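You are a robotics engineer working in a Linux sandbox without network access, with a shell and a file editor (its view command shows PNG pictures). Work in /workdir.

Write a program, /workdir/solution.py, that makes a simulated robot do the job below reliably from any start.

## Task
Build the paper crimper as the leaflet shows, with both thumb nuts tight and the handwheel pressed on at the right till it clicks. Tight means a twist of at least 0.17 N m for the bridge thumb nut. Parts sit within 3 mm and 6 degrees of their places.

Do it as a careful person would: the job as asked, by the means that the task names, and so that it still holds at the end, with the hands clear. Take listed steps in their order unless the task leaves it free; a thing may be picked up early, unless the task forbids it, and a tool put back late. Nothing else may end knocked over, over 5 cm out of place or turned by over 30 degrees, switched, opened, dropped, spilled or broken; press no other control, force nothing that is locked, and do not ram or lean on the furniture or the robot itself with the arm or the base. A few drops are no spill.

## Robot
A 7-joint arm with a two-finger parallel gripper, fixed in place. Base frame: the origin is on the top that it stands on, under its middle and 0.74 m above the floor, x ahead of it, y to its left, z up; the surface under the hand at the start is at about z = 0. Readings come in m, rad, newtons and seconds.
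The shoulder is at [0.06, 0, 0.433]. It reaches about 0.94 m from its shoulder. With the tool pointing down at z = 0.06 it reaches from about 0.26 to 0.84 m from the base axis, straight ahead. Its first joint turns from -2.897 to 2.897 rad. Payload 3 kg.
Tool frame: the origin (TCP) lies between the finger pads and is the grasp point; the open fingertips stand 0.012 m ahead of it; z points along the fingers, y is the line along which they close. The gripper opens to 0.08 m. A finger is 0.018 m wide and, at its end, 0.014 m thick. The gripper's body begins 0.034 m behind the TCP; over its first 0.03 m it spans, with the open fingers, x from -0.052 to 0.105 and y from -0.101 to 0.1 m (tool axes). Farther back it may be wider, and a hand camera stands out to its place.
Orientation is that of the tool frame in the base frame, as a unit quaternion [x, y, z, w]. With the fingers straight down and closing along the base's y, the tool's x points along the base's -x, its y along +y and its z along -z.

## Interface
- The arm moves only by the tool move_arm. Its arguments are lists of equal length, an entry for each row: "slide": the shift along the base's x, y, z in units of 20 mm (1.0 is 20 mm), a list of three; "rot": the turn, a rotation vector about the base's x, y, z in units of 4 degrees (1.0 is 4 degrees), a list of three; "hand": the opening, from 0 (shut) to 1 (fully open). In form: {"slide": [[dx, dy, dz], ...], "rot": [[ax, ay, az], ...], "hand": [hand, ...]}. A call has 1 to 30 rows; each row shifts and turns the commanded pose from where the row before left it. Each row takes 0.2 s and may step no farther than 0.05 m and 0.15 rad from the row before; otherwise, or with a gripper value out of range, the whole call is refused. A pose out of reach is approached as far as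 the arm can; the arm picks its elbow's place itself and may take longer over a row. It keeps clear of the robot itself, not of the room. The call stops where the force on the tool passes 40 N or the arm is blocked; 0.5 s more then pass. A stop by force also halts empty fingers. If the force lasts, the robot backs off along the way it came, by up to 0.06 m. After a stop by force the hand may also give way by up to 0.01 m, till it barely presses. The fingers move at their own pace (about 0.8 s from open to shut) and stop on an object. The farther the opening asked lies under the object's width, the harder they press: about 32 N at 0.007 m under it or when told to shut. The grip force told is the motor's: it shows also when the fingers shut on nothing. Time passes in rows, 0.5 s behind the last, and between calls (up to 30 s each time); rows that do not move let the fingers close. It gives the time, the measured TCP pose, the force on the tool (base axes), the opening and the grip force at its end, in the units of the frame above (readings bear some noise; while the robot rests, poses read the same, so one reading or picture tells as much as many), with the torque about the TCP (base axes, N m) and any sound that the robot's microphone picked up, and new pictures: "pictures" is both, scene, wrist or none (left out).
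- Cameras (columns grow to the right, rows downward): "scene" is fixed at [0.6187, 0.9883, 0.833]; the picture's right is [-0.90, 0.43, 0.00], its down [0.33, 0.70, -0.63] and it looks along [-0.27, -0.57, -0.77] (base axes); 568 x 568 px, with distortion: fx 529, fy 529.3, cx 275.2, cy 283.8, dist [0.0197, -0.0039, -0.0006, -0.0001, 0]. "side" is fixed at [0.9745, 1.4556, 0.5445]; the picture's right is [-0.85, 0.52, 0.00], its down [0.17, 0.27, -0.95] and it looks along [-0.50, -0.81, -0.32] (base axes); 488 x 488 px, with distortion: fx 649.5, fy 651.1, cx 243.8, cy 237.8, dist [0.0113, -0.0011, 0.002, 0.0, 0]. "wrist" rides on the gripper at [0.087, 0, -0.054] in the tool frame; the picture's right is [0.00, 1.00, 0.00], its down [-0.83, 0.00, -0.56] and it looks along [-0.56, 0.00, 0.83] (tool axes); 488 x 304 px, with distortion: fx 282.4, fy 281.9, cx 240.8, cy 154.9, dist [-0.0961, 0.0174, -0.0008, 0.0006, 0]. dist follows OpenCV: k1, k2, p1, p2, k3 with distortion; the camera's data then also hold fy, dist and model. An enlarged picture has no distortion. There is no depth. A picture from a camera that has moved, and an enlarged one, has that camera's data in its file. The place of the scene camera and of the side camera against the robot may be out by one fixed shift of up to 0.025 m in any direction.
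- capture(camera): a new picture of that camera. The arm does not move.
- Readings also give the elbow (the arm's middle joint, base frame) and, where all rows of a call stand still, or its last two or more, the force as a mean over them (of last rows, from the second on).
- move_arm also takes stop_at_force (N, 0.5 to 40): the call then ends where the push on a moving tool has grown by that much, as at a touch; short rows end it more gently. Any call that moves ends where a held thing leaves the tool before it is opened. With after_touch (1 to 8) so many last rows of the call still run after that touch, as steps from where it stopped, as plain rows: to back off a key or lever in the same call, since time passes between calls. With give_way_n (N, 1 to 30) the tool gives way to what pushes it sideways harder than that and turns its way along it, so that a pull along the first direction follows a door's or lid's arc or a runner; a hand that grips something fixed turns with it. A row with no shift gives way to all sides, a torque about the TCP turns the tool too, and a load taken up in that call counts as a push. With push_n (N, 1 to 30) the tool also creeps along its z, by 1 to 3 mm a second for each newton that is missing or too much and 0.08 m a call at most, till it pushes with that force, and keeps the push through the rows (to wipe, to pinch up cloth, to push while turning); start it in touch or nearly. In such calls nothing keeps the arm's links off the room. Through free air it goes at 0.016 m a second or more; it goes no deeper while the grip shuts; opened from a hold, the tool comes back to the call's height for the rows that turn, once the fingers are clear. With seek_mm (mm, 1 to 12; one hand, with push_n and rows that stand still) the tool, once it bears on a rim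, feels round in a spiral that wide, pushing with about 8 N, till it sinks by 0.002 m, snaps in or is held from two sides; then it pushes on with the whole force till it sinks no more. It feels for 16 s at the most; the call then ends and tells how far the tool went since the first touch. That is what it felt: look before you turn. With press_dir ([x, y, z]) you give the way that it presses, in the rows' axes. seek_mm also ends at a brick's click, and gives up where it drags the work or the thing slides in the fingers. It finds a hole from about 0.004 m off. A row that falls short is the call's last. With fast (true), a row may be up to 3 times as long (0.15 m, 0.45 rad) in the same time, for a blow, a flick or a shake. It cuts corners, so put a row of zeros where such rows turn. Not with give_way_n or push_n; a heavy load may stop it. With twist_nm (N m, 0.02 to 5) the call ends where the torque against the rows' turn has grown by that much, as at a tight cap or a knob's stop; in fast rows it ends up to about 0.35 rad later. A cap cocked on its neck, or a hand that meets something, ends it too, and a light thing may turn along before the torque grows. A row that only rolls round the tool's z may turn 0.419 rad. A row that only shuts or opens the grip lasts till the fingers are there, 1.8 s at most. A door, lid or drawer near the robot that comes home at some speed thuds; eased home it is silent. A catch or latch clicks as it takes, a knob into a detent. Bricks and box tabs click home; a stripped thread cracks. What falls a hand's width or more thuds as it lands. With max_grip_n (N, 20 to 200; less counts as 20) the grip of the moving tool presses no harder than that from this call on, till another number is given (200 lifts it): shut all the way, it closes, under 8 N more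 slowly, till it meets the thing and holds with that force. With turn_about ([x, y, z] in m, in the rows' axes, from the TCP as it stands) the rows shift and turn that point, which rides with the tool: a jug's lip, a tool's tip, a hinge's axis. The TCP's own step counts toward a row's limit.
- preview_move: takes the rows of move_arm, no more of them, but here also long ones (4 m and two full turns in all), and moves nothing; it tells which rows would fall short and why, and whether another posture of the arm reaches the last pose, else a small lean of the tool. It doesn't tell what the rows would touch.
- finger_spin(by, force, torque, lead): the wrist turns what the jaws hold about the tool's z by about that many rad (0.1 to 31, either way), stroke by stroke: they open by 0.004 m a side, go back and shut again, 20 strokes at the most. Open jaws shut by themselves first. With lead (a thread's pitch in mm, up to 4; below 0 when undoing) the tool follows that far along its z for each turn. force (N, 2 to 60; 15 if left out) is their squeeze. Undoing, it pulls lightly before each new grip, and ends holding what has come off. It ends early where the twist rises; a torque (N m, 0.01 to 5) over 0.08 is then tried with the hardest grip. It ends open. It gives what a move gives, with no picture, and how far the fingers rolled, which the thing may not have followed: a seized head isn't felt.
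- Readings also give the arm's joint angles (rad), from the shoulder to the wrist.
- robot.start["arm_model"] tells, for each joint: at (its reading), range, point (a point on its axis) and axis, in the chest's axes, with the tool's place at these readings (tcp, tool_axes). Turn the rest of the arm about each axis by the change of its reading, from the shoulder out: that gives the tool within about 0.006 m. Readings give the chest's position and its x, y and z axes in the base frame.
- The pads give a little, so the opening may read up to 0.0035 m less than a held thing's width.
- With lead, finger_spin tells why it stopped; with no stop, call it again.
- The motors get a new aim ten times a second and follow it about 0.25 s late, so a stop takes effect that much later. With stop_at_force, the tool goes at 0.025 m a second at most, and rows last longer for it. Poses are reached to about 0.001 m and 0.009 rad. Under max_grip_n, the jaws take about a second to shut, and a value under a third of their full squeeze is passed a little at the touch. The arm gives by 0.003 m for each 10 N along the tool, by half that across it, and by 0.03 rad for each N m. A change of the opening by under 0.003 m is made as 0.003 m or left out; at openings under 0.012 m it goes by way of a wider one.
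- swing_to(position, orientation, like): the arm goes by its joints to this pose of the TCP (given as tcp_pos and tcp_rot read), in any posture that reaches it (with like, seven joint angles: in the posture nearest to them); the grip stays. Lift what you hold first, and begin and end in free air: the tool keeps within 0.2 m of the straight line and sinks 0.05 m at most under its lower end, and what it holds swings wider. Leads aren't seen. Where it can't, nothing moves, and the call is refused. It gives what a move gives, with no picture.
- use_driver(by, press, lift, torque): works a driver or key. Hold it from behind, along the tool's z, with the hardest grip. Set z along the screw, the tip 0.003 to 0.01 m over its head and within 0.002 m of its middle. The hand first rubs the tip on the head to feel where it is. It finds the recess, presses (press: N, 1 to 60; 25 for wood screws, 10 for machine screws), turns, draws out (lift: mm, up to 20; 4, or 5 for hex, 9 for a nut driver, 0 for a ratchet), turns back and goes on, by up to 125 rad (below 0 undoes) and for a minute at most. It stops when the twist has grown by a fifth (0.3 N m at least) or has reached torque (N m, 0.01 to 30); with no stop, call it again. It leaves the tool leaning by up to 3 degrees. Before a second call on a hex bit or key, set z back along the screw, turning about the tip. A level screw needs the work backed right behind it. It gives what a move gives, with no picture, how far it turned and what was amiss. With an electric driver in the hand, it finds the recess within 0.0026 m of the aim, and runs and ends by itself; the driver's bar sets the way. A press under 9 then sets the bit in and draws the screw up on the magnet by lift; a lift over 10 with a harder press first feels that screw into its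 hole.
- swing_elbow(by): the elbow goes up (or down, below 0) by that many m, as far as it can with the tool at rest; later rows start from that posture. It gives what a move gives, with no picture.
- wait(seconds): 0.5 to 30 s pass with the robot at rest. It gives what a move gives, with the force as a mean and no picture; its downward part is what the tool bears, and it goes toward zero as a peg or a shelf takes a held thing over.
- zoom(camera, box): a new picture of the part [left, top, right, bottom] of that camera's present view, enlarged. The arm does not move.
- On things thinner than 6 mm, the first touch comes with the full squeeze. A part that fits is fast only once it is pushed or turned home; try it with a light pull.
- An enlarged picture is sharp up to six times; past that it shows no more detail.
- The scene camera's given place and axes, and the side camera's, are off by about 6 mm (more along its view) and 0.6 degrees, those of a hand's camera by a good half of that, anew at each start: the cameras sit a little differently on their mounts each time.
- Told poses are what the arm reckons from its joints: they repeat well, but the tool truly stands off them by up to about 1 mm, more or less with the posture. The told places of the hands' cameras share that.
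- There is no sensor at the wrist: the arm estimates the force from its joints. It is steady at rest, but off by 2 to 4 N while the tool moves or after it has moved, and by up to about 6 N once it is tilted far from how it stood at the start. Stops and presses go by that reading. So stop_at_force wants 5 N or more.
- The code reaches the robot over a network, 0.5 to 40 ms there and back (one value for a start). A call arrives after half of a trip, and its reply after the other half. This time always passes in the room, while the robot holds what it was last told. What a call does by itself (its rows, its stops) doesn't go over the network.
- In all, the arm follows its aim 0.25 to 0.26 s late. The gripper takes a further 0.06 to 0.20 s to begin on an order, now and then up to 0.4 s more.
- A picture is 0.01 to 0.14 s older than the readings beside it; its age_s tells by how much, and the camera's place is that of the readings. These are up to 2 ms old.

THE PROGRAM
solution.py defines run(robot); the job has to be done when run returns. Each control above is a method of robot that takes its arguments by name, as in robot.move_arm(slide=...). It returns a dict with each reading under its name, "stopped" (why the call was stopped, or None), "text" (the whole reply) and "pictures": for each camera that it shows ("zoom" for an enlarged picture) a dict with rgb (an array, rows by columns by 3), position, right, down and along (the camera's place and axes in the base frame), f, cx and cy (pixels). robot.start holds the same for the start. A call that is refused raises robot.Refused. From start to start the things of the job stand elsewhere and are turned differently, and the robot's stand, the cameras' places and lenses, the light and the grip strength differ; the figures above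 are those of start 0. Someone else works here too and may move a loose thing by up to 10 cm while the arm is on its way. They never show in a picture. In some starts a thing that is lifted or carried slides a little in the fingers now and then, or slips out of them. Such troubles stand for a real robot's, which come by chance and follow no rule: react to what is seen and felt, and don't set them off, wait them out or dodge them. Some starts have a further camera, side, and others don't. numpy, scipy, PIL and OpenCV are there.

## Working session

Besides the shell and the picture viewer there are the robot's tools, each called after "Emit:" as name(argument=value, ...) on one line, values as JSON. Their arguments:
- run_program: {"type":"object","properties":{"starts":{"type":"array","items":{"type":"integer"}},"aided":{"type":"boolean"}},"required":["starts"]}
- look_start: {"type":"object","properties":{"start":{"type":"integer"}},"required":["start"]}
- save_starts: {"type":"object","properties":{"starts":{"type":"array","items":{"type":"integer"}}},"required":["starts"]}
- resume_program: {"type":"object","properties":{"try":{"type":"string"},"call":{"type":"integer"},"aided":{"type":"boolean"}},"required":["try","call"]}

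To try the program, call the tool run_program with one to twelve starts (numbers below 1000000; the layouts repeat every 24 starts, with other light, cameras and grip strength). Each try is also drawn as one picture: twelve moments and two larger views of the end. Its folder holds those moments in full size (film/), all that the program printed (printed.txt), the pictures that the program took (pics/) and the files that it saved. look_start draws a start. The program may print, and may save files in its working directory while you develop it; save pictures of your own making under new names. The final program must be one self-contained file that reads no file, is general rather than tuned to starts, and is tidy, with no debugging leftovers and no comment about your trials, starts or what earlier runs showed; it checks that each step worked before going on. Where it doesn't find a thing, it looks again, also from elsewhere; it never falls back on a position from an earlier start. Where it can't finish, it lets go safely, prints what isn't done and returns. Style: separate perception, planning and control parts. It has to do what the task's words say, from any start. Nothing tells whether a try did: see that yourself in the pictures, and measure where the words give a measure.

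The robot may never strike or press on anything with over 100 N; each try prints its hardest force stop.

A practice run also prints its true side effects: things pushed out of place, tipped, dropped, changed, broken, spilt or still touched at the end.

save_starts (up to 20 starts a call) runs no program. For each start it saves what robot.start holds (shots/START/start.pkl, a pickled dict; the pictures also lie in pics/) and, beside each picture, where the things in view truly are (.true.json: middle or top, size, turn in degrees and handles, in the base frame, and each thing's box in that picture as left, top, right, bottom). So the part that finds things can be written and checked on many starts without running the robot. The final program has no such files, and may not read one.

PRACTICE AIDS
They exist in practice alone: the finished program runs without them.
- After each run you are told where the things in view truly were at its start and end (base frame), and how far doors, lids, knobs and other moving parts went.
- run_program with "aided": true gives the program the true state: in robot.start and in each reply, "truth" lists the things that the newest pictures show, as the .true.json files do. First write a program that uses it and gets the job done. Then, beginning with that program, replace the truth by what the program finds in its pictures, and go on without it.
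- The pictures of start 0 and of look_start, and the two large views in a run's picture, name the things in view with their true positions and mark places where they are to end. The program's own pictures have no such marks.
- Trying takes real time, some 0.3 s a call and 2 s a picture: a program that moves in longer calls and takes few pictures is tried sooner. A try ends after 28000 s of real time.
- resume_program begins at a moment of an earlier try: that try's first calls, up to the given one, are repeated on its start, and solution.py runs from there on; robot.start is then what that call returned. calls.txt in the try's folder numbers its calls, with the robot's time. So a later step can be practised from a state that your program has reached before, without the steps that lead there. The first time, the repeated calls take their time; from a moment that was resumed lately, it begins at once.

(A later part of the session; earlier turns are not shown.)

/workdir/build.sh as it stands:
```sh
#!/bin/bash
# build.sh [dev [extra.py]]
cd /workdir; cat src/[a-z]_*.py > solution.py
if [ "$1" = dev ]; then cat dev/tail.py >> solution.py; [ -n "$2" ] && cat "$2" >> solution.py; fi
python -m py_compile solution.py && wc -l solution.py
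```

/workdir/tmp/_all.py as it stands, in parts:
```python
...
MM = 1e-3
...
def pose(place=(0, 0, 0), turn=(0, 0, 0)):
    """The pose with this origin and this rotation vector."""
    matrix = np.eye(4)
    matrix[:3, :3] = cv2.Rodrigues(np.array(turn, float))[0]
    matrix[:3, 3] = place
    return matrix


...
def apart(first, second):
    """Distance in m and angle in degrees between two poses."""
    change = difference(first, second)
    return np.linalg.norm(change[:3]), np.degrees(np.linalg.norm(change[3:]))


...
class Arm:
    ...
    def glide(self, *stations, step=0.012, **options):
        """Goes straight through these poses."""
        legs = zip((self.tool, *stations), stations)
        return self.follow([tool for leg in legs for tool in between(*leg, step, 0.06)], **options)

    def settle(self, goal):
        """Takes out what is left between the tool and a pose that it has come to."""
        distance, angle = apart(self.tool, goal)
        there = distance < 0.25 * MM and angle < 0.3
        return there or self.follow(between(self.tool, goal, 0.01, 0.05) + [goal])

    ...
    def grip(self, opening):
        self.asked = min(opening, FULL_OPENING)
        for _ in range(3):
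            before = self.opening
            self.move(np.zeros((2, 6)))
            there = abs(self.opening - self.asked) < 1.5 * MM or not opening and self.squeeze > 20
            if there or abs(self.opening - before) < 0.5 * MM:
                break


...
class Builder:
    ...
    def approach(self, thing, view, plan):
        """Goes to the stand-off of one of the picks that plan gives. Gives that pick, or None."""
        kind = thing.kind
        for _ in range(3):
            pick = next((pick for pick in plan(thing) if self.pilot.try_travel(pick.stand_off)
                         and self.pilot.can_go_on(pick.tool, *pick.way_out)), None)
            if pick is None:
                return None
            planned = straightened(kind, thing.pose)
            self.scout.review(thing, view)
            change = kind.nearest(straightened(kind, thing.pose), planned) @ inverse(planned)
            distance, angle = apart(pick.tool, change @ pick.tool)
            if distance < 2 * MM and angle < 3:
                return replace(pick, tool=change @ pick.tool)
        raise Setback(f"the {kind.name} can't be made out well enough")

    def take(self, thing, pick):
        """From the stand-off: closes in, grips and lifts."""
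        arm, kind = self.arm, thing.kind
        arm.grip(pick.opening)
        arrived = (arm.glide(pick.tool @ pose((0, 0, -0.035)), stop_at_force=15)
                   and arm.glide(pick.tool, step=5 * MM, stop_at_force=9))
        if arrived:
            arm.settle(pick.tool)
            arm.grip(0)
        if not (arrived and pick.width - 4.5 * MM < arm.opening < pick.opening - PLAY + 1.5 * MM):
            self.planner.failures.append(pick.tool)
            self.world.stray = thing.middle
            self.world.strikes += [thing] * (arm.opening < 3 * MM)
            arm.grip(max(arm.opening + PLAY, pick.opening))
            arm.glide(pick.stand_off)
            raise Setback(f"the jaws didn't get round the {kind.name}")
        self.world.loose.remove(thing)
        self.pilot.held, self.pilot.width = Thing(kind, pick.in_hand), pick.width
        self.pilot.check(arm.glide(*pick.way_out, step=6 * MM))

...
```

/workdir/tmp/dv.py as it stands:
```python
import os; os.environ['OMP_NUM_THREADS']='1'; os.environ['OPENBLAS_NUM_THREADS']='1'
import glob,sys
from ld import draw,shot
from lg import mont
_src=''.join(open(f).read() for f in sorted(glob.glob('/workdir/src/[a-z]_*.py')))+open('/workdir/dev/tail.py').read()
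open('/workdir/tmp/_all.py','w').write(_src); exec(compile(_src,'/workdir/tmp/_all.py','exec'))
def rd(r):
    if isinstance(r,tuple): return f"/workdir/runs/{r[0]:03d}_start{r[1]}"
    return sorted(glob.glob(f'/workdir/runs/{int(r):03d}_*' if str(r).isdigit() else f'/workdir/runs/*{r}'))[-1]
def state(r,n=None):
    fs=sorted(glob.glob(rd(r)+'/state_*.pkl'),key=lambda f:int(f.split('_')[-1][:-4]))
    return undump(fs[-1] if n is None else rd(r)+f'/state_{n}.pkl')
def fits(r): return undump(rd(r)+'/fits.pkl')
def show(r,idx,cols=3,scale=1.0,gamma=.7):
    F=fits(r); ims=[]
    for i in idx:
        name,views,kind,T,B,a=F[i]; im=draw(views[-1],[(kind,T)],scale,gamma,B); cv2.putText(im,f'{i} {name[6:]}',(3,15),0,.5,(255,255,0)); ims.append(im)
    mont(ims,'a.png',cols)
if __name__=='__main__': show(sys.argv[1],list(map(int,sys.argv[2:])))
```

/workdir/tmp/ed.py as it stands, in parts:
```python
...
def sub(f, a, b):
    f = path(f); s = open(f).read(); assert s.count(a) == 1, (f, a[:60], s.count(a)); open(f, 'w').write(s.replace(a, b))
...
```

```bash
cd /workdir; cat src/e_world.py src/c_vision.py
```

```text
# ================================================================================================
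# Perception: the cameras, and what is known of the bench
# ================================================================================================

class Eyes:
    """The cameras, with what has been learnt of their mounts and colours."""

    def __init__(self, robot, tool):
        self.robot = robot
        self.lenses = robot.start["pictures"]
        self.corrections = {name: np.eye(4) for name in self.lenses}
        self.mat_colours = {}
        self.told_mount = inverse(tool) @ camera_pose(self.lenses["wrist"])

    @property
    def mount(self):
        """The wrist camera in the tool frame."""
        return self.told_mount @ self.corrections["wrist"]

    def whole(self, name):
        picture = self.robot.capture(camera=name)["pictures"][name]
        if name not in self.mat_colours:
            mask = blue_mask(picture["rgb"])
            if mask.sum() < 3000:
                raise Setback(f"the {name} camera doesn't see the mat")
            self.mat_colours[name] = np.median(logarithm(picture["rgb"])[mask], axis=0)
        return View.of(picture, self.corrections[name], self.mat_colours[name])

    def enlarged(self, name, corner, far_corner):
        size = np.array(self.lenses[name]["rgb"].shape[1::-1])
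        half = np.clip((far_corner - corner) / 2, size / 12, size / 2)
        middle = np.clip((corner + far_corner) / 2, half, size - half)
        box = [int(value) for value in (*(middle - half), *(middle + half))]
        picture = self.robot.zoom(camera=name, box=box)["pictures"]["zoom"]
        return View.of(picture, self.corrections[name], self.mat_colours[name])

    def close_up(self, tool, points, margin):
        """The wrist camera's picture of these points and a margin (in m) around them."""
        lens = self.lenses["wrist"]
        whole = View(lens["rgb"], tool @ self.mount, lens["f"], (lens["cx"], lens["cy"]), None)
        pixels, depths = whole.project(points)
        margins = margin * whole.focal / np.maximum(depths, 0.05)[:, None]
        return self.enlarged("wrist", *np.clip([(pixels - margins).min(0), (pixels + margins).max(0)],
                                               0, whole.size))

    def mosaic(self, name, whole, points):
        """A fixed camera's picture, sharpened by enlarged tiles wherever it shows the points."""
        side = 0.4 * whole.size[0]
        pixels = whole.project(points)[0]
        pixels = pixels[whole.shows(pixels, 0)]
        tiles = []
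        while len(pixels) > 0.01 * len(points) and len(tiles) < 8:
            starts = np.linspace(0, whole.size[0] - side, 13)
            corners = grid(starts, starts)
            inside = (np.abs(pixels - corners[:, None] - side / 2) < side / 2 - 3).all(2)
            best = (inside @ (1 / np.maximum(inside.sum(0), 1))).argmax()
            tiles.append(self.enlarged(name, corners[best], corners[best] + side))
            pixels = pixels[~inside[best]]
        return whole.sharpened(tiles) if tiles else whole


@dataclass(eq=False)
class Thing:
    kind: Kind
    pose: np.ndarray
    quality: float = 1.0      # how sure it is that the thing is there
    doubt: float = 0.0        # how far its place may be off

    @property
    def middle(self):
        return carry(self.pose, self.kind.shape.middle)

    @property
    def corners(self):
        return carry(self.pose, self.kind.shape.corners)

    def overlaps(self, other):
        mine, theirs = (thing.kind.boxes.placed(thing.pose) for thing in (self, other))
        return min(mine.distances(other.middle).min(), theirs.distances(self.middle).min()) < 2 * MM


class World:
    """Where the things on the bench are, as far as the cameras have shown it."""

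    def __init__(self):
        self.mat = self.leaflet = self.frame = None
        self.done = 0                 # how many of the steps are done
        self.loose = []
        self.ruled_out = []           # what a close look showed not to be there
        self.strikes = []             # things that the jaws didn't get, once for each time
        self.stray = None             # the place from which a part has gone, till it is looked for
        self.bare = np.zeros((0, 3))  # places on the mat, with the radius that is free around them

    def things(self, apart_from=None):
        return [thing for thing in (self.frame, self.leaflet, *self.loose)
                if thing not in (None, apart_from)]

    def blockers(self, apart_from=None):
        """What can hide things from a camera."""
        return [(PLINTH_BODY, np.eye(4)), (RAIL_BODY, self.mat),
                *[(thing.kind.shape, thing.pose) for thing in self.things(apart_from)]]

    def obstacles(self, apart_from=None):
        """What the hand has to keep clear of, beside the mat and the table."""
        boxes = PLINTH_BOXES + (STAND_BOXES + SURROUNDINGS).placed(self.mat)
        if self.leaflet is None:
            boxes += LEAFLET_STRIP.placed(self.mat)
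        for thing in self.things(apart_from):
            boxes += thing.kind.boxes.grown(thing.doubt).placed(thing.pose)
        return boxes

    @contextmanager
    def without(self, things):
        """Leaves these loose things out for a while, to plan as if they were gone."""
        loose, self.loose = self.loose, [thing for thing in self.loose if thing not in things]
        try:
            yield
        finally:
            self.loose = loose

    def neighbours(self, thing, radius):
        """The other loose things near a thing, the nearest first."""
        distances = {other: np.linalg.norm(other.middle - thing.middle) for other in self.loose}
        return [other for other in sorted(self.loose, key=distances.get)
                if other is not thing and distances[other] < radius]

    def steps_left(self, kind):
        return [step for step in STEPS[self.done:] if step.kind is kind]

    def leads(self, kind):
        """Where things of this kind seem to be, the likeliest first. Two strikes put one out."""
        leads = [thing for thing in self.loose
                 if thing.kind is kind and sum(map(thing.overlaps, self.strikes)) < 2]
        return sorted(leads, key=lambda thing: -thing.quality)

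    def rule_out(self, thing):
        self.loose.remove(thing)
        self.ruled_out.append(thing)
        self.stray = thing.middle

    def note_step_done(self):
        self.strikes.clear()
        self.done += 1
        self.frame.kind = assembly(self.done)
        self.loose = [thing for thing in self.loose if self.steps_left(thing.kind)]

    def off_mat(self, place):
        return (np.abs(carry(inverse(self.mat), place)[:2]) - MAT_HALF).max()

    def floors(self, thing):
        """The heights on which a thing may rest where it is."""
        if self.frame.kind.boxes.placed(self.frame.pose).distances(thing.middle * (1, 1, 0.01)).min() < 0.01:
            return [MAT_TOP, MAT_TOP + FRAME_FLOOR]
        outside = self.off_mat(thing.middle)
        on_mat = sorted({MAT_TOP, MAT_TOP + thing.kind.stand})
        return [0.0] * int(outside > -0.012) + on_mat * int(outside < 0.012)

    def likelihood(self, kind, placing):
        """Parts are mostly on the mat, and mostly upright."""
        return ((1 - 0.3 * ramp(self.off_mat(placing[:3, 3]), 0.03, 0.12))
                * (1 - 0.15 * (kind.tilt(placing) > 25)))

    def read_bench(self, view):
        """Finds the mat and the leaflet in a fixed camera's picture."""
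        mat = find_mat(view)
        if mat is None:
            raise Setback("the mat isn't seen")
        leaflet = find_leaflet(view, mat)
        self.leaflet = None if leaflet is None else Thing(LEAFLET, leaflet, doubt=0.018)
        behind = np.zeros(3) if leaflet is None else leaflet[:3, 3]
        self.mat = mat if carry(inverse(mat), behind)[1] > 0 else mat @ HALF_TURN

    def read_frame(self, view, spots, doubt):
        """Searches a picture for the frame, and tells whether it is there."""
        kind = assembly(self.done)
        fits = [found for found in search(view, kind, spots, places=2) if found.support > 0.4]
        if fits:
            found = fits[0].pose
            place = view.ground(view.project(found[None, :3, 3])[0], MAT_TOP)[0]
            level = pose(place) @ turned(UP, heading(found[:3, 0]))
            self.frame = Thing(kind, level, doubt=doubt)
        return bool(fits)

    def read_parts(self, view, kind, spots, floor=MAT_TOP):
        """Searches a picture for loose parts of a kind."""
        wanted = len(self.steps_left(kind))
        fits = search(view, kind, spots, self.blockers(), wanted + 2, floor)
        leads = [Thing(kind, found.pose, found.quality * self.likelihood(kind, found.pose), 3 * MM)
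                 for found in fits]
        for lead in sorted(leads, key=lambda thing: -thing.quality):
            known = self.things() + [thing for thing in self.ruled_out if thing.kind is kind]
            enough = 0.3 if len(self.leads(kind)) < wanted else 0.7
            if lead.quality > enough and not any(map(lead.overlaps, known)):
                self.loose.append(lead)

    def read_all_parts(self, view):
        """Searches a fixed camera's picture anew for all the parts that are still wanted."""
        self.loose, self.stray = [], None
        for kind in filter(self.steps_left, PART_KINDS):
            self.read_parts(view, kind, spots_on(self.mat, 0.1, search_step(kind)))

    def read_bare_places(self, view):
        cell = 4 * MM
        local = grid(spread(MAT_HALF[0] + cell, cell), spread(MAT_HALF[1] + cell, cell), [MAT_TOP])
        points = carry(self.mat, local)
        blue = view.read(view.colours["blue"], view.project(points)[0]) > 0.3
        blue = blue.astype(np.uint8).reshape(len(np.unique(local[:, 0])), -1)
        room = cv2.distanceTransform(cv2.medianBlur(blue, 3), cv2.DIST_L2, 5).ravel() * cell
        self.bare = np.column_stack([points[:, :2], room])[room > 0.02][::3]


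# ================================================================================================
# Perception: pictures, and models fitted to their edges
# ================================================================================================

SURE = 0.5                # the quality from which a close fit is believed


def logarithm(rgb):
    return np.log(np.asarray(rgb, np.float32) + 10)


def blue_mask(rgb):
    """The large blue areas of a picture: the mat."""
    logs = cv2.blur(logarithm(rgb), (3, 3))
    mask = ((logs[..., 2] - logs[..., 0] > 0.3) & (logs[..., 1] - logs[..., 0] > 0.1))
    mask = cv2.morphologyEx(mask.astype(np.uint8), cv2.MORPH_OPEN, np.ones((5, 5), np.uint8))
    _, labels, stats, _ = cv2.connectedComponentsWithStats(mask)
    areas = stats[1:, cv2.CC_STAT_AREA]
    return np.isin(labels, 1 + np.flatnonzero(areas > max(0.15 * areas.max(initial=0), 1500)))


class View:
    """A pinhole picture and its camera. The mat's colour serves as its white balance."""

    def __init__(self, rgb, camera, focal, centre, mat_colour):
        self.rgb, self.camera, self.mat_colour = rgb, camera, mat_colour
        self.focal, self.centre = focal, np.asarray(centre, float)
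        self.size = np.array(rgb.shape[1::-1])

    @classmethod
    def of(cls, picture, correction, mat_colour):
        rgb, focal, cx, cy = picture["rgb"], picture["f"], picture["cx"], picture["cy"]
        if picture.get("dist") is not None:
            lens = np.array([[focal, 0, cx], [0, picture.get("fy", focal), cy], [0, 0, 1]])
            ideal = np.array([[focal, 0, cx], [0, focal, cy], [0, 0, 1]])
            maps = cv2.initUndistortRectifyMap(lens, np.array(picture["dist"], float), None, ideal,
                                               rgb.shape[1::-1], cv2.CV_32FC1)
            rgb = cv2.remap(rgb, *maps, cv2.INTER_CUBIC, borderMode=cv2.BORDER_REPLICATE)
        return cls(rgb, camera_pose(picture) @ correction, focal, (cx, cy), mat_colour)

    @property
    def eye(self):
        return self.camera[:3, 3]

    @cached_property
    def tone(self):
        return cv2.GaussianBlur(16 * np.sqrt(self.rgb.astype(np.float32) + 12), (0, 0), 0.9)

    @cached_property
    def grain(self):
        steps = np.linalg.norm(self.tone[::3, 2:] - self.tone[::3, :-2], axis=2)
        return float(np.clip(np.median(steps), 1.3, 3.5))

    def project(self, points):
        """Pixels and depths."""
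        local = (points - self.eye) @ self.camera[:3, :3]
        depths = np.maximum(local[..., 2:], 1e-3)
        return self.centre + self.focal * local[..., :2] / depths, depths[..., 0]

    def rays(self, pixels):
        """The points at unit depth that these pixels show, in the camera's frame."""
        return np.column_stack([(pixels - self.centre) / self.focal, np.ones(len(pixels))])

    def ground(self, pixels, height):
        """Where the rays through these pixels meet a level plane."""
        rays = self.rays(pixels) @ self.camera[:3, :3].T
        return self.eye + rays * ((height - self.eye[2]) / np.minimum(rays[:, 2], -0.02))[:, None]

    def shows(self, pixels, border=4):
        return ((pixels >= border) & (pixels <= self.size - 1 - border)).all(-1)

    def pixel_size(self, point):
        return float(self.project(point)[1]) / self.focal

    def shrunk(self, factor):
        if factor > 0.85:
            return self
        rgb = cv2.resize(self.rgb, None, fx=factor, fy=factor, interpolation=cv2.INTER_AREA)
        return View(rgb, self.camera, self.focal * factor, (self.centre + 0.5) * factor - 0.5,
                    self.mat_colour)

    def cropped(self, points, margin):
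        """The part of the picture that shows these points and a margin (in m) around them."""
        pixels, depths = self.project(points)
        margin = margin * self.focal / max(depths.min(), 0.05)
        left, top = np.clip(pixels.min(0) - margin, 0, self.size - 16).astype(int)
        right, bottom = np.maximum(pixels.max(0) + margin, (left + 16, top + 16)).astype(int)
        return View(self.rgb[top:bottom, left:right], self.camera, self.focal,
                    self.centre - (left, top), self.mat_colour)

    def sharpened(self, details):
        """This view, enlarged, with enlarged pictures of the same camera pasted in."""
        focal = np.median([detail.focal for detail in details])
        size = np.rint(self.size * focal / self.focal).astype(int)
        centre = (self.centre + 0.5) * focal / self.focal - 0.5
        canvas = np.zeros((size[1], size[0], 3), np.uint8)
        for view in (self, *details):
            scale = focal / view.focal
            warp = np.column_stack([scale * np.eye(2), centre - scale * view.centre])
            cv2.warpAffine(view.rgb, warp, tuple(map(int, size)), canvas, cv2.INTER_CUBIC,
                           cv2.BORDER_TRANSPARENT)
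        return View(canvas, self.camera, focal, centre, self.mat_colour)

    def read(self, image, pixels):
        """An image's values at these pixels; zero outside the picture."""
        column, row = np.moveaxis(np.clip(np.rint(pixels), 0, self.size - 1).astype(int), -1, 0)
        return image[row, column] * self.shows(pixels, 0)

    @cached_property
    def colours(self):
        """How well each pixel goes with each colour, from 0 to 1."""
        red, green, blue = cv2.split(cv2.blur(logarithm(self.rgb), (3, 3)) - self.mat_colour)
        light = (red + green + blue) / 3
        redness, yellowness = red - green - 0.3, green - blue - 0.33
        warmth = redness + yellowness
        plain = ramp(warmth, -0.5, -0.3) * ramp(warmth, 0.4, 0.22)
        return {"red": ramp(redness, 0.3, 0.5) * ramp(redness - yellowness, 0.1, 0.3),
                "pink": ramp(redness - yellowness, 0.1, 0.25) * ramp(warmth, 0, 0.15),
                "gold": ramp(yellowness, 0.2, 0.4) * ramp(redness - yellowness, 0.2, 0),
                "blue": ramp(warmth, -0.3, -0.45),
                "black": plain * ramp(light, 0.25, -0.2),
                "bright": plain * ramp(light, -0.7, -0.25)}

    @cached_property
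    def edge_maps(self):
        """For each of eight directions, how strong an edge of that direction lies near a pixel."""
        across = cv2.Sobel(self.tone, cv2.CV_32F, 1, 0, scale=0.25)
        down = cv2.Sobel(self.tone, cv2.CV_32F, 0, 1, scale=0.25)
        xx, yy, xy = (across ** 2).sum(2), (down ** 2).sum(2), (across * down).sum(2)
        strength = np.maximum(np.hypot(xx - yy, 2 * xy) ** 0.5 - self.grain, 0)
        strength /= strength + 6 + self.grain
        direction = np.arctan2(2 * xy, xx - yy) / 2
        return np.array([cv2.GaussianBlur(strength * np.cos(direction - k * np.pi / 8) ** 8,
                                          (0, 0), 0.8) for k in range(8)])

    def outline(self, body, placing):
        """The mask of the pixels that a body covers."""
        mask = np.zeros(self.rgb.shape[:2], np.uint8)
        for hull in body.hulls:
            pixels = np.clip(self.project(carry(placing, hull.points))[0], -1e4, 1e4)
            cv2.fillConvexPoly(mask, cv2.convexHull(np.rint(pixels * 16).astype(np.int32)), 1, shift=4)
        return mask

    def samples(self, shape, placing, blockers=()):
        """The edge points of a shape that can be seen: places, pixels and normals in the picture."""
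        index = shape.visible(carry(inverse(placing), self.eye))
        points = carry(placing, shape.points[index])
        free = unhidden(points, self.eye, blockers)
        points, tangents = points[free], shape.tangents[index[free]] @ placing[:3, :3].T
        pixels = self.project(points)[0]
        along = unit(self.project(points + 1e-4 * tangents)[0] - pixels)
        return points, pixels, along[:, ::-1] * (1, -1)


def unhidden(points, eye, blockers):
    """Which points no blocker (a body and its pose) hides from the eye."""
    free = np.ones(len(points), bool)
    for body, placing in blockers:
        back = inverse(placing)
        local, origin = carry(back, points), carry(back, eye)
        misses = np.linalg.norm(np.cross(unit(local - origin), body.middle - origin), axis=1)
        index = np.flatnonzero(free & (misses < body.radius))
        if len(index):
            free[index] = ~body.hides(local[index], origin)
    return free


def camera_pose(picture):
    return from_axes(picture["position"], picture["right"], picture["down"], picture["along"])


def edge_offsets(view, pixels, normals, reach):
    """How far along its normal each sample has an edge in the picture, and how clear that is."""
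    steps = np.arange(-reach - 2, reach + 3.0)
    along = normals[:, ::-1] * (-1, 1)
    spots = (pixels[:, None, None] + steps[:, None, None] * normals[:, None, None]
             + spread(3, 1.5)[:, None] * along[:, None, None])
    spots = spots.astype(np.float32).reshape(len(pixels), -1, 2)
    tones = cv2.remap(view.tone, spots, None, cv2.INTER_LINEAR, borderMode=cv2.BORDER_REPLICATE)
    tones = tones.reshape(len(pixels), len(steps), -1, 3).mean(2)
    slopes = np.linalg.norm(tones[:, 2:] - tones[:, :-2], axis=2)
    before, peak, after = slopes[:, :-2], slopes[:, 1:-1], slopes[:, 2:]
    offsets = steps[2:-2] + 0.5 * (before - after) / np.minimum(before - 2 * peak + after, -1e-6)
    is_edge = (peak >= before) & (peak > after) & (peak > 1.8 * view.grain)
    offsets = np.where(is_edge, offsets, 0)
    merit = is_edge * np.sqrt(peak) * np.exp(-0.5 * (offsets / (0.6 * reach)) ** 2)
    best = np.arange(len(pixels)), merit.argmax(1)
    return offsets[best], is_edge[best] * np.minimum(1, peak[best] / (6 * view.grain))


def stiffness(millimetres, degrees, axes=np.eye(4)):
    """The weight matrix of a pose that is known this well along and about the given axes."""
    deviations = np.concatenate([np.multiply(millimetres, MM), np.radians(degrees)])
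    rotation = np.kron(np.eye(2), axes[:3, :3])
    return rotation @ np.diag(deviations ** -2.0) @ rotation.T


@dataclass
class Fit:
    pose: np.ndarray
    weight: np.ndarray     # what the pictures say about the pose, as a weight matrix
    support: float         # the share of the model's edges that the pictures confirm
    weakest: float         # the same for the edges of the direction that is confirmed least
    colour: float          # the share of its outline that has the right colour
    spill: float           # the same for a band around the outline
    seen: float            # the share of its edges that is neither hidden nor out of the picture
    explained: float       # how much of the pictures' edges it accounts for

    @property
    def quality(self):
        contrast = max(self.colour - self.spill, 0) ** 2
        return (self.support + 0.4 * contrast * (1 - self.support)) * min(1.0, 0.2 + self.colour)

    @property
    def convincing(self):
        """Whether it shows a whole thing, rather than a stripe or a corner of something else."""
        return self.quality > SURE and self.seen > 0.5 and self.weakest > 0.45 * self.support


def best_of(kind, fits):
    """Of rival fits of one thing, the one that is borne out best and also explains the most."""
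    most = max(found.explained for found in fits) + 1e-9
    return max(fits, key=lambda found: found.quality * (found.explained / most) ** 0.5
               + 0.06 * (kind.tilt(found.pose) < 25))


def evidence(view, kind, placing, blockers, slack):
    """The weight matrix and the pull that a picture's edges put on a model's pose."""
    points, pixels, normals = view.samples(kind.shape, placing, blockers)
    inside = view.shows(pixels)
    if inside.sum() < 10:
        return np.zeros((6, 6)), np.zeros(6)
    points, pixels, normals = points[inside], pixels[inside], normals[inside]
    pixel = view.pixel_size(points.mean(0))
    reach = int(np.clip(np.ceil(slack / pixel), 2, 24))
    offsets, clarity = edge_offsets(view, pixels, normals, reach)
    rates = np.column_stack([normals * view.focal, -((pixels - view.centre) * normals).sum(1)])
    rates = (rates / view.project(points)[1][:, None]) @ view.camera[:3, :3].T
    # Blur makes a thing look a little bigger or smaller than it is: a seventh unknown.
    outward = pixels - pixels.mean(0)
    swelling = (outward * normals).sum(1) / np.linalg.norm(outward, axis=1).mean()
    rates = np.column_stack([rates, np.cross(points - placing[:3, 3], rates), swelling])
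    blur = np.hypot(0.3, 0.1 * MM / pixel) + 0.25 * (reach - 2)
    trust = clarity / (1 + (offsets / (0.3 * reach)) ** 2) * 40 / max(len(points), 200) / blur ** 2
    weight, pull = rates.T @ (rates * trust[:, None]), rates.T @ (trust * offsets)
    shared = weight[:6, 6] / (weight[6, 6] + blur ** -2)
    return weight[:6, :6] - np.outer(shared, weight[6, :6]), pull[:6] - shared * pull[6]


def fit(views, kind, guess, prior, blockers=(), expected=None, slack=2.5 * MM):
    """Moves a model onto the edges in the pictures, from a guess that is off by up to slack."""
    expected = guess if expected is None else expected
    placing = guess
    for share in (1, 0.8, 0.6, 0.45, 0.3, 0.2, 0.1, 0, 0, 0):
        weight, pull = map(sum, zip(*[evidence(view, kind, placing, blockers, share * slack)
                                      for view in views]))
        pull = pull - prior @ difference(expected, placing)
        placing = nudged(placing, np.linalg.solve(weight + prior, pull))
    return judge(views, kind, placing, blockers, weight)


def edge_agreement(view, pixels, normals, pixel):
    """Support, weakest and explained (see Fit) for a model's edge samples in one picture."""
    near = max(0.8, 0.3 * MM / pixel)
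    offsets, clarity = edge_offsets(view, pixels, normals, int(near) + 2)
    support = np.sqrt(clarity) * ramp(np.abs(offsets), 1.5 * near, 0.75 * near)
    weakest = eigvalsh(normals.T * support @ normals, normals.T @ normals + 1e-6 * np.eye(2))[0]
    edges = pixels + offsets[:, None] * normals
    cells = np.unique(np.floor(edges * pixel / (2 * MM)), axis=0, return_inverse=True)[1].ravel()
    explained = np.zeros(len(cells))
    np.maximum.at(explained, cells, support)
    return support.mean(), weakest, explained.sum()


def colour_agreement(view, kind, placing, blockers, pixel):
    """Colour and spill (see Fit) for a model in one picture."""
    outline = view.outline(kind.shape, placing)
    band = np.ones((2 * int(1 + MM / pixel) + 1,) * 2, np.uint8)
    ring = cv2.dilate(outline, band, iterations=2) > cv2.dilate(outline, band)
    depth = pixel * view.focal - kind.shape.radius / 2
    for mask in (cv2.erode(outline, band), ring):
        area = np.argwhere(mask)[::5, ::-1]
        points = carry(view.camera, view.rays(area) * depth)
        area = area[unhidden(points, view.eye, blockers)]
        yield view.read(view.colours[kind.colour], area).sum() / max(len(area), 1)


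def judge(views, kind, placing, blockers=(), weight=None):
    """How well the pictures agree with a model at a pose."""
    results = []
    for view in views:
        view = view.cropped(carry(placing, kind.shape.corners), 12 * MM)
        _, pixels, normals = view.samples(kind.shape, placing, blockers)
        inside = view.shows(pixels)
        if inside.sum() >= 10:
            pixel = view.pixel_size(carry(placing, kind.shape.middle))
            *support, explained = edge_agreement(view, pixels[inside], normals[inside], pixel)
            colours = colour_agreement(view, kind, placing, blockers, pixel)
            total = len(kind.shape.visible(carry(inverse(placing), view.eye)))
            results.append((*support, *colours, inside.sum() / total, explained))
    if not results:
        return Fit(placing, weight, *np.zeros(6))
    *shares, seen, explained = np.transpose(results)
    return Fit(placing, weight, *np.average(shares, 1, seen), seen.max(), explained.sum())
```

```bash
cd /workdir; cat src/d_search.py; sed -n 286,310p src/f_planning.py
```

```text
# ================================================================================================
# Perception: searching pictures for things
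# ================================================================================================

def sweep(view, kind, placings, shifts, blockers=(), known=None):
    """Scores each placing at each shift by the edges and the colour that it would meet."""
    maps, colour = view.edge_maps, view.colours[kind.colour]
    if known is not None:
        maps, colour = np.where(known, 0.15, maps), np.where(known, 0.4, colour)
    maps = np.pad(maps, ((0, 0), (1, 1), (1, 1)), constant_values=0.1)
    scores = np.zeros((len(placings), len(shifts)))
    for row, placing in enumerate(placings):
        points, _, normals = view.samples(kind.shape, placing, blockers)
        if len(points) < 20:
            continue
        chosen = np.linspace(0, len(points) - 1, min(len(points), 110)).astype(int)
        channels = np.rint(np.arctan2(*normals[chosen].T[::-1]) * 8 / np.pi).astype(int) % 8
        pixels = view.project(points[chosen] + shifts[:, None])[0]
        pixels = np.clip(np.rint(pixels) + 1, 0, view.size + 1).astype(int)
        members = np.eye(8)[channels]
        counts = members.sum(0)
        means = maps[channels, pixels[..., 1], pixels[..., 0]] @ members / np.maximum(counts, 1)
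        edges = np.exp(np.log(means + 0.05) @ (counts ** 0.7) / (counts ** 0.7).sum())
        filling = carry(placing, kind.shape.filling)
        filling = filling[unhidden(filling, view.eye, blockers)]
        tint = view.read(colour, view.project(filling + shifts[:, None])[0])
        scores[row] = edges * (0.2 + tint.sum(1) / max(len(filling), 1))
    return scores


def search_step(kind):
    return float(np.clip(kind.shape.radius / 9, 1.8 * MM, 4.5 * MM))


def lying(kind, up, yaw, floor):
    """The pose of a kind that rests on a level floor with its middle over the origin."""
    tipping = pose(turn=(np.pi, 0, 0)) if up[2] < -0.99 else pose(
        turn=unit(np.cross(up, UP)) * np.arccos(np.clip(up[2], -1, 1)))
    placing = turned(UP, yaw) @ tipping
    middle = carry(placing, kind.shape.middle)
    return shifted(placing, (-middle[0], -middle[1], floor + kind.depth(up)))


def ways_to_lie(kind, rests, floor):
    placings = []
    for up in rests:
        span = 180 if any(np.allclose(twin[:3, :3] @ up, up) for twin in kind.twins) else 360
        count = np.radians(span) * kind.shape.radius / (1.6 * search_step(kind))
        if kind.spindle is not None and abs(kind.spindle @ up) > 0.9:
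            count = 1
        level = floor + (kind.stand / 2 if up is kind.rests[0] else 0)
        placings += [lying(kind, up, yaw, level)
                     for yaw in np.linspace(0, span, int(np.ceil(count)), endpoint=False)]
    return placings


def straightened(kind, placing, degrees=2.5):
    """The same pose without the spin that a round thing doesn't show, and level if nearly so."""
    if kind.spindle is not None:
        across = np.cross(UP, placing[:3, :3] @ kind.spindle)
        if np.linalg.norm(across) > 0.07:
            across = placing[:3, :3].T @ across * (1 if kind.spindle[0] else -1)
            placing = placing @ pose(turn=kind.spindle * np.arctan2(
                np.cross(AXIS_Y, across) @ kind.spindle, across[1]))
    up = placing[:3, :3] @ np.round(placing[2, :3])
    if up[2] / max(np.linalg.norm(up), 1e-9) > np.cos(np.radians(degrees)) and np.linalg.norm(up) < 1.1:
        placing = about_middle(kind, placing, np.cross(up, UP))
    return placing


def best_guesses(kind, candidates, places):
    """From scored poses, the best few orientations at each of the best few places."""
    groups = []
    for _, placing in sorted(candidates, key=lambda candidate: -candidate[0]):
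        middle = carry(placing, kind.shape.middle)
        group = next((group for group in groups if np.linalg.norm(
            carry(group[0], kind.shape.middle) - middle) < 0.8 * kind.shape.radius), None)
        if group is None:
            groups += [[placing]] if len(groups) < places else []
        elif len(group) < 4 and all(kind.mismatch(placing, other)[1] > 28 for other in group):
            group.append(placing)
    return groups


def promising(view, kind, spots, known):
    """The spots that have the kind's colour, with edges of crossing directions around them."""
    size = max(int(kind.shape.radius / view.pixel_size(spots.mean(0))), 3)
    pixels = view.project(spots)[0]
    tint = view.read(cv2.blur(view.colours[kind.colour] * ~known, (size, size)), pixels)
    busy = np.array([view.read(cv2.blur(edges * ~known, (2 * size, 2 * size)), pixels)
                     for edges in view.edge_maps])
    crossing = np.minimum(busy, np.maximum(np.roll(busy, 3, 0), np.roll(busy, 4, 0))).max(0)
    merit = ramp(tint, 0.12, 0.45) * crossing
    best = np.argsort(-merit)[:7000]
    return spots[best[merit[best] > 0.001]]


def search(view, kind, spots, blockers=(), places=1, floor=MAT_TOP, rests=None):
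    """Fits of a kind that lies with its middle near one of the spots, the best first."""
    step = search_step(kind)
    placings = ways_to_lie(kind, rests or kind.rests, floor)
    height = carry(placings[0], kind.shape.middle)[2]
    spots = np.column_stack([spots, np.full(len(spots), height)])
    spots = spots[view.shows(view.project(spots)[0], 0)]
    if not len(spots):
        return []
    view = view.cropped(spots, kind.shape.radius + 0.02)
    coarse = view.shrunk(2.2 * view.pixel_size(spots.mean(0)) / step)
    known = np.zeros(coarse.rgb.shape[:2], bool)
    for body, placing in blockers if floor == MAT_TOP else ():
        known |= cv2.dilate(coarse.outline(body, placing), None) > 0
    spots = promising(coarse, kind, spots, known)
    cell = 0.3 * np.linalg.norm(view.eye - spots.mean(0)) if len(spots) else 1
    cells = np.floor((spots - spots.min(0, initial=9)) / cell) @ (1, 1000, 0)
    candidates = []
    for number in np.unique(cells):
        group = spots[cells == number] * (1, 1, 0)
        centre = group.mean(0)
        here = [shifted(placing, centre) for placing in placings]
        scores = sweep(coarse, kind, here, group - centre, known=known)
        best = scores.argmax(0)
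        for column in np.argsort(-scores.max(0))[:150]:
            candidates.append((scores[best[column], column], shifted(placings[best[column]], group[column])))
        for row, column in enumerate(scores.argmax(1)):
            candidates.append((scores[row, column], shifted(placings[row], group[column])))
    prior = stiffness((15, 15, 4), (5, 5, 20))
    groups = [[fit([view], kind, guess, prior, blockers, slack=1.5 * step) for guess in group]
              for group in best_guesses(kind, candidates, places)]
    fits = [max(group, key=lambda found: found.quality + 0.1 * (kind.tilt(found.pose) < 25))
            for group in groups]
    return sorted(fits, key=lambda found: -found.quality)


def refit(views, kind, placings, shifts, prior, blockers):
    """The best fit that starts from the first placing, or from another placing and a shift."""
    middle = carry(placings[0], kind.shape.middle)
    step = max(search_step(kind) / 2, 1.2 * MM)
    views = [view.cropped(carry(placings[0], kind.shape.corners), 0.03) for view in views]
    scores = sum(sweep(view.shrunk(2.2 * view.pixel_size(middle) / step), kind, placings, shifts, blockers)
                 for view in views)
    guesses = [placings[0]]
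    for row, column in zip(*np.unravel_index(np.argsort(-scores, axis=None)[:200], scores.shape)):
        guess = shifted(placings[row], shifts[column])
        if len(guesses) < 6 and not any(kind.matches(guess, other) for other in guesses):
            guesses.append(guess)
    fits = [fit(views, kind, guess, prior, blockers, slack=1.5 * step) for guess in guesses]
    return max(fits, key=lambda found: found.quality + 0.02 * (found is fits[0]))


def about_middle(kind, placing, turn):
    middle = carry(placing, kind.shape.middle)
    return pose(middle, turn) @ pose(-middle) @ placing


def refit_loose(views, kind, guess, floors, blockers):
    """The fit of a thing near the guess: at rest on one of the floors, unless it is clearly not."""
    angle = min(12, 0.25 / kind.shape.radius)
    turns = [(0, 0, 0)] + [np.radians(angle) * count * axis
                           for axis in np.eye(3) for count in (1, -1, 2.3, -2.3)]
    placings = [about_middle(kind, guess, turn) for turn in turns]
    steps = spread(6 * MM, 1.5 * MM)
    free = refit(views, kind, placings, grid(steps, steps, steps), stiffness((9, 9, 4), (6, 6, 15)), blockers)
    level = straightened(kind, free.pose, 15)
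    ray = carry(level, kind.shape.middle) - views[-1].eye
    rises = kind.foot(level) - np.array(floors)
    resting = [fit(views, kind, shifted(level, -rise * ray / min(ray[2], -0.05)),
                   stiffness((3, 3, 0.2), (0.2, 0.2, 5)), blockers) for rise in rises]
    sunk = kind.foot(free.pose) < min(floors) - 3 * MM
    return max(resting + [free] * (not sunk), key=lambda found: found.quality - 0.07 * (found is free))


def reversals(views, kind, found, floors, blockers):
    """The fit of a thing turned end for end, if it is of a kind that looks much the same so."""
    waist = at_mm(*kind.waist)
    guess = found.pose @ waist @ HALF_TURN @ inverse(waist)
    return [refit_loose(views, kind, guess, floors, blockers)] if kind in (DRIVE_ROLLER, WHEEL) else []


def refit_perched(view, kind, guess, blockers):
    """The fit of a thing that lies on something else: nearer than it seemed, and perhaps askew."""
    level = straightened(kind, guess, 45)
    middle = carry(level, kind.shape.middle)
    ray = (view.eye - middle) / max(view.eye[2] - middle[2], 0.12)
    turns = grid(spread(30, 15), spread(30, 15), spread(8, 8))
    if kind.spindle is not None:
        turns = turns[turns @ kind.spindle == 0]
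    turns = np.radians(turns) @ level[:3, :3].T
    step = search_step(kind)
    steps = spread(0.4 * kind.shape.radius + step, step / 1.5)
    shifts = grid(steps, steps, [0]) @ view.camera[:3, :3].T
    coarse = view.shrunk(2.2 * view.pixel_size(middle) / step)
    fits = []
    for rise in np.arange(0, 0.11 - middle[2], 0.012):
        placings = [shifted(about_middle(kind, level, turn), rise * ray) for turn in turns]
        scores = sweep(coarse, kind, placings, shifts)
        for row in np.argsort(-scores.max(1))[:2]:
            start = shifted(placings[row], shifts[scores[row].argmax()])
            fits.append(fit([view], kind, start, stiffness((9, 9, 9), (9, 9, 9)), blockers,
                            slack=1.5 * step))
    return best_of(kind, fits)


def identify(view, kind, guess, floors, blockers):
    """The fit of a thing that lies near the guess, whichever way up and whichever way round."""
    spots, guesses = spots_around(carry(guess, kind.shape.middle), 0.022, kind), [guess]
    for up in kind.rests:
        guesses += [found.pose for found in search(view, kind, spots, blockers, rests=[up])
                    if not any(kind.matches(found.pose, other) for other in guesses)]
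    fits = [refit_loose([view], kind, placing, floors, blockers) for placing in guesses]
    found = best_of(kind, fits)
    if found.quality > 0.25 and found.quality * found.seen < 0.72:
        perched = refit_perched(view, kind, found.pose, blockers)
        if perched.quality * perched.seen > max(found.quality * found.seen + 0.12, 0.58):
            found = perched
    return best_of(kind, [found, *reversals([view], kind, found, floors, blockers)])


def refit_held(view, kind, tool, in_hand, blockers):
    """The fit of a held thing, which may have sagged between the pads, or been pushed along them.

    One picture tells little of depth, so a shift other than downward needs strong evidence."""
    placings = [tool @ turned(AXIS_Y, pitch) @ in_hand for pitch in sorted(spread(28, 4), key=abs)]
    steps = spread(14 * MM, MM)
    closing = tool[:3, 1]
    level = unit(np.cross(UP, closing))
    axes = from_axes(tool[:3, 3], level, closing, np.cross(level, closing))
    still = fit([view], kind, placings[0], stiffness((0.15, 0.6, 0.3), (0.5, 0.5, 0.5), axes), blockers)
    sagged = refit([view], kind, placings, np.outer(steps, axes[:3, 2]),
                   stiffness((0.15, 0.6, 3), (0.7, 3, 0.7), axes), blockers)
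    pushed = refit([view], kind, placings, grid(steps, [0], steps) @ axes[:3, :3].T,
                   stiffness((2, 0.6, 2), (0.7, 3, 0.7), axes), blockers)
    return max([(still, 0), (sagged, 0.06), (pushed, 0.2)], key=lambda pair: pair[0].quality - pair[1])[0]


def refit_frame(view, kind, guess, prior, blockers, slack):
    first = fit([view], kind, guess, prior, blockers, slack=slack)
    return fit([view], kind, first.pose, prior, blockers, guess, 1.2 * MM)


def catch_frame(view, guess, blockers):
    """The fit of the bare frame in the picture of a camera that isn't calibrated yet."""
    placings = [guess @ turned(UP, yaw) for yaw in (0, -3, 3)]
    steps = spread(0.02, 2 * MM)
    shifts = grid(steps, steps, [0]) @ view.camera[:3, :3].T
    rough = refit([view], FRAME, placings, shifts, stiffness((8, 8, 8), (0.7, 0.7, 2)), blockers)
    return refit_frame(view, FRAME, rough.pose, stiffness((8, 8, 8), (2, 2, 2)), blockers, 2.5 * MM)


def refit_seated(view, step, frame, blockers):
    """The fit of a part that is in its seat, or on the last stretch of its way there."""
    way = frame[:3, :3] @ step.way[-1] * MM
    shifts = np.linspace(0 * way, way, int(np.linalg.norm(way) / MM))
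    seat, prior = frame @ step.seat, stiffness((1, 1, 2), (2, 2, 2), frame)
    short = refit([view], step.kind, [seat], shifts, prior, blockers)
    home = fit([view], step.kind, seat, stiffness((0.5, 0.5, 0.3), (1, 1, 1), frame), blockers)
    return short if short.quality > home.quality + 0.12 else home


def calibrate(sightings, things, camera_prior, wobble):
    """A camera's correction and the things' poses that explain best what it has seen.

    sightings are (view, number of the thing, fit), things are (pose, prior), and wobble is how
    much, in m and rad, the camera's told pose errs from one picture to the next."""
    weight = block_diag(camera_prior, *[prior for _, prior in things])
    pull = np.zeros(len(weight))
    for view, number, found in sightings:
        axes, arm = view.camera[:3, :3], found.pose[:3, 3] - view.eye
        lever = np.block([[axes, np.cross(axes.T, arm).T], [np.zeros((3, 3)), axes]])
        doubt = inverse(found.weight + np.eye(6)) + lever @ np.diag(np.repeat(wobble, 3) ** 2) @ lever.T
        rates = np.zeros((6, len(weight)))
        rates[:, :6] = -lever
        rates[:, 6 * number + 6:6 * number + 12] = np.eye(6)
        weight += rates.T @ inverse(doubt) @ rates
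        pull += rates.T @ inverse(doubt) @ difference(things[number][0], found.pose)
    correction, *changes = np.linalg.solve(weight, pull).reshape(-1, 6)
    poses = [nudged(placing, change) for (placing, _), change in zip(things, changes)]
    return pose(correction[:3], correction[3:]), poses


def calibrate_on_frame(shots, frame):
    """The wrist camera's correction and the frame's pose, from views and their blockers."""
    fits = [catch_frame(view, frame, blockers) for view, blockers in shots]
    for again in (True, False):
        enough = max(0.5, 0.85 * max(found.support for found in fits))
        sightings = [(view, 0, found) for (view, _), found in zip(shots, fits) if found.support > enough]
        if len(sightings) < 3:
            raise Setback("the frame isn't seen from enough sides")
        correction, (placing,) = calibrate(sightings, [(frame, stiffness((20, 20, 1), (0.2, 0.2, 5)))],
                                           stiffness((3, 3, 3), (0.5, 0.5, 0.5)), (0.3 * MM, 1e-3))
        for number, (view, blockers) in enumerate(shots * again):
            expected = view.camera @ inverse(view.camera @ correction) @ placing
            found = refit_frame(view, FRAME, expected, stiffness((4, 4, 4), (1, 1, 1)), blockers, 2 * MM)
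            fits[number] = max(fits[number], found, key=lambda found: found.support)
    return correction, placing


def spots_around(place, radius, kind):
    steps = spread(radius, search_step(kind))
    offsets = grid(steps, steps)
    return place[:2] + offsets[np.linalg.norm(offsets, axis=1) <= radius]


def spots_on(mat, margin, step):
    """Places on the mat and within a margin around it."""
    local = grid(spread(MAT_HALF[0] + margin, step), spread(MAT_HALF[1] + margin, step), [0])
    return carry(mat, local)[:, :2]


def find_mat(view):
    pixels = np.argwhere(blue_mask(view.rgb))[:, ::-1]
    if len(pixels) < 3000:
        return None
    centre, sides, angle = cv2.minAreaRect(view.ground(pixels, MAT_TOP)[:, :2].astype(np.float32))
    guess = pose((*centre, 0)) @ turned(UP, angle + 90 * (sides[1] > sides[0]))
    return fit([view], MAT, guess, stiffness((50, 50, 0.02), (0.01, 0.01, 5)), slack=0.04).pose


def find_leaflet(view, mat):
    """The leaflet's pose beside one of the mat's long sides, or None."""
    pink = cv2.GaussianBlur(view.colours["pink"], (0, 0), 0.005 / view.pixel_size(mat[:3, 3]))
    around = np.array([(0, 0), (0, 0.05), (-0.05, 0.015), (0.05, 0.015)])
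    spots = LEAFLET_PATCHES[:, None] + around
    spots = carry(LEAFLET_FACE, np.concatenate([spots, np.zeros((*spots.shape[:2], 1))], axis=2))
    shifts = grid(spread(0.3, 0.007), 0.33 + spread(0.17, 0.007), [0])
    best = (2.5, None)
    for side, yaw in itertools.product((mat, mat @ HALF_TURN), spread(36, 3)):
        points = carry(side, carry(turned(UP, yaw), spots) + shifts[:, None, None])
        values = view.read(pink, view.project(points)[0])
        scores = (values[..., 0] - values[..., 1:].mean(2)).sum(1)
        if scores.max() > best[0]:
            best = scores.max(), side @ pose(shifts[scores.argmax()]) @ turned(UP, yaw)
    return best[1]


def refit_leaflet(view, guess):
    """The pose near a guess that puts the leaflet's lines on lines in the picture, or None."""
    grooves = cv2.morphologyEx(logarithm(view.rgb).mean(2), cv2.MORPH_BLACKHAT, np.ones((5, 5)))
    grooves = cv2.GaussianBlur(ramp(grooves, 0.03, 0.1), (0, 0), 0.7)
    for step, turn in ((3 * MM, 1), (0.7 * MM, 0.2)):
        shifts, options = grid(spread(9 * step, step), spread(9 * step, step), [0]), []
        for placing in (guess @ turned(UP, yaw) for yaw in spread(6 * turn, turn)):
            pixels = view.project(carry(placing @ LEAFLET_FACE, LEAFLET_LINES) + shifts[:, None])[0]
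            shown = np.maximum(view.shows(pixels, 0).sum(1), 0.3 * len(LEAFLET_LINES))
            scores = view.read(grooves, pixels).sum(1) / shown
            options.append((scores.max(), shifted(placing, shifts[scores.argmax()])))
        score, guess = max(options, key=lambda option: option[0])
    return guess if score > 0.45 else None

                swings = self.swings(up[-1], down[-1])
                ends = [*self.kinematics.forward(swings)[0][:-1], fall[-1]]
                return Route(list(rise[1:]), list(zip(ends, swings)), list(fall[-2::-1]))
        return None

    def parking(self, joints, eye):
        """Tool poses in which the arm hides little of the mat from a fixed camera, the best first."""
        tools = np.array([turned(UP, bearing) @ pose((radius, 0, height)) @ POINTING_DOWN
                          for bearing in range(-120, 121, 15) for radius in (0.42, 0.55) for height in (0.36, 0.48)])
        postures, strain = self.kinematics.solve(tools)
        hands = (tools[:, None] @ PALM_BOXES.poses)[..., :3, 3]
        bulk = np.concatenate([self.kinematics.skeleton(postures), hands, tools[:, None, :3, 3]], axis=1)
        rays = unit(np.insert(spots_on(self.world.mat, 0.08, 0.04), 2, 0, axis=1) - eye)
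        misses = np.linalg.norm(np.cross((bulk - eye)[:, :, None], rays), axis=-1).min(1)
        costs = strain + 20 * (misses < 0.11).mean(1) + 0.3 * np.abs(postures - joints)[:, :4].max(1)
        roomy = hand_boxes(FULL_OPENING).gap(tools, self.world.obstacles(), 0.1) > 0.06
        return [tools[index] for index in np.argsort(costs) if roomy[index]]

    def viewpoints(self, joints, boxes, mount, thing, distance):
        """Tool poses from which the wrist camera sees a thing, the handiest first."""
        pitches, tools, costs = {20: 0, 0: 0.3, 35: 0.6, 50: 2, -15: 2}, [], []
        for yaw, pitch, stretch in itertools.product(range(0, 360, 20), pitches, (1, 1.3, 1.7)):
            tool = turned(UP, yaw) @ POINTING_DOWN @ turned(AXIS_Y, pitch)
            aim = carry(tool @ mount, UP * distance * stretch)
            tools.append(shifted(tool, thing.middle - aim))
```

```bash
cd /workdir/tmp; cat ed.py; cat > e1.py <<'EOF'
from ed import *
sub('i_job', '''        for _ in range(3):
            pick = next(''', '''        for tolerance in (2, 2, 4):
            pick = next(''')
sub('i_job', "if distance < 2 * MM and angle < 3:\n                return replace", "if distance < tolerance * MM and angle < 1.5 * tolerance:\n                return replace")
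sub('i_job', '''        arrived = (arm.glide(pick.tool @ pose((0, 0, -0.035)), stop_at_force=15)
                   and arm.glide(pick.tool, step=5 * MM, stop_at_force=9))
        if arrived:
            arm.settle(pick.tool)
            arm.grip(0)
''', '''        if (arm.glide(pick.tool @ pose((0, 0, -0.035)), stop_at_force=15)
                and arm.glide(pick.tool, step=5 * MM, stop_at_force=9)):
            arm.settle(pick.tool)
        arrived = apart(arm.tool, pick.tool)[0] < 3 * MM
        if arrived:
            arm.grip(0)
''')
EOF
python e1.py; cd ..; ./build.sh dev dev/hard.py; free -m
```

```text
def path(f): return '/workdir/' + (f if '.' in f else f'src/{f}.py')
def sub(f, a, b):
    f = path(f); s = open(f).read(); assert s.count(a) == 1, (f, a[:60], s.count(a)); open(f, 'w').write(s.replace(a, b))
def between(f, a, b, new):
    f = path(f); s = open(f).read(); i = s.index(a); j = s.index(b, i) if b else len(s); open(f, 'w').write(s[:i] + new + s[j:])
2842 solution.py
               total        used        free      shared  buff/cache   available
Mem:            3984         301        3750          13         113        3683
Swap:              0           0           0
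```

Emit:
resume_program(try="041_start12", call=101)

```text
start 12: the program ran to its end; ended at 252 s after 48 calls; force stops 0; side effects: none; picture: runs/050_start12/film.png
truly, at the start (base frame, m): paper crimper frame middle [0.318, 0.414, 0.064], turned -24.0 degrees; silver drive roller middle [0.209, 0.62, 0.024], turned -10.0 degrees; gold top roller middle [0.196, 0.172, 0.024], turned -3.0 degrees; white bearing block middle [0.45, 0.201, 0.02], turned 136.0 degrees; black pressure block middle [0.454, 0.318, 0.014], turned 46.0 degrees; white bearing block middle [0.458, 0.527, 0.02], turned -19.0 degrees; black pressure block middle [0.399, 0.704, 0.014], turned -1.0 degrees; silver bridge middle [0.387, 0.187, 0.017], turned 88.0 degrees; black feed plate middle [0.367, 0.588, 0.019], turned -177.0 degrees; bridge thumb nut middle [0.268, 0.087, 0.012], turned -82.0 degrees; bridge thumb nut middle [0.347, 0.68, 0.012], turned -166.0 degrees; black handwheel middle [0.4, 0.663, 0.034], turned -91.0 degrees; blue project board middle [0.312, 0.389, 0.011], turned 88.0 degrees
truly, at the end (base frame, m): paper crimper frame middle [0.318, 0.414, 0.064], turned -24.0 degrees; silver drive roller middle [0.333, 0.427, 0.056], turned -114.0 degrees; gold top roller middle [0.325, 0.43, 0.084], turned -114.0 degrees; white bearing block middle [0.279, 0.45, 0.076], turned 156.0 degrees; black pressure block middle [0.454, 0.318, 0.014], turned 46.0 degrees; white bearing block middle [0.373, 0.409, 0.076], turned -24.0 degrees; black pressure block middle [0.399, 0.704, 0.014], turned -1.0 degrees; silver bridge middle [0.387, 0.187, 0.017], turned 88.0 degrees; black feed plate middle [0.367, 0.588, 0.019], turned -177.0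 degrees; bridge thumb nut middle [0.268, 0.087, 0.012], turned -82.0 degrees; bridge thumb nut middle [0.347, 0.68, 0.012], turned -166.0 degrees; black handwheel middle [0.4, 0.663, 0.034], turned -92.0 degrees; blue project board middle [0.312, 0.389, 0.011], turned 88.0 degrees; paper crimper leaflet middle [0.001, 0.472, 0.133], turned 97.0 degrees
case 12 9.999999999998899e-05
done
calls 48 sim 251.8 cpu 27 wall 80
```

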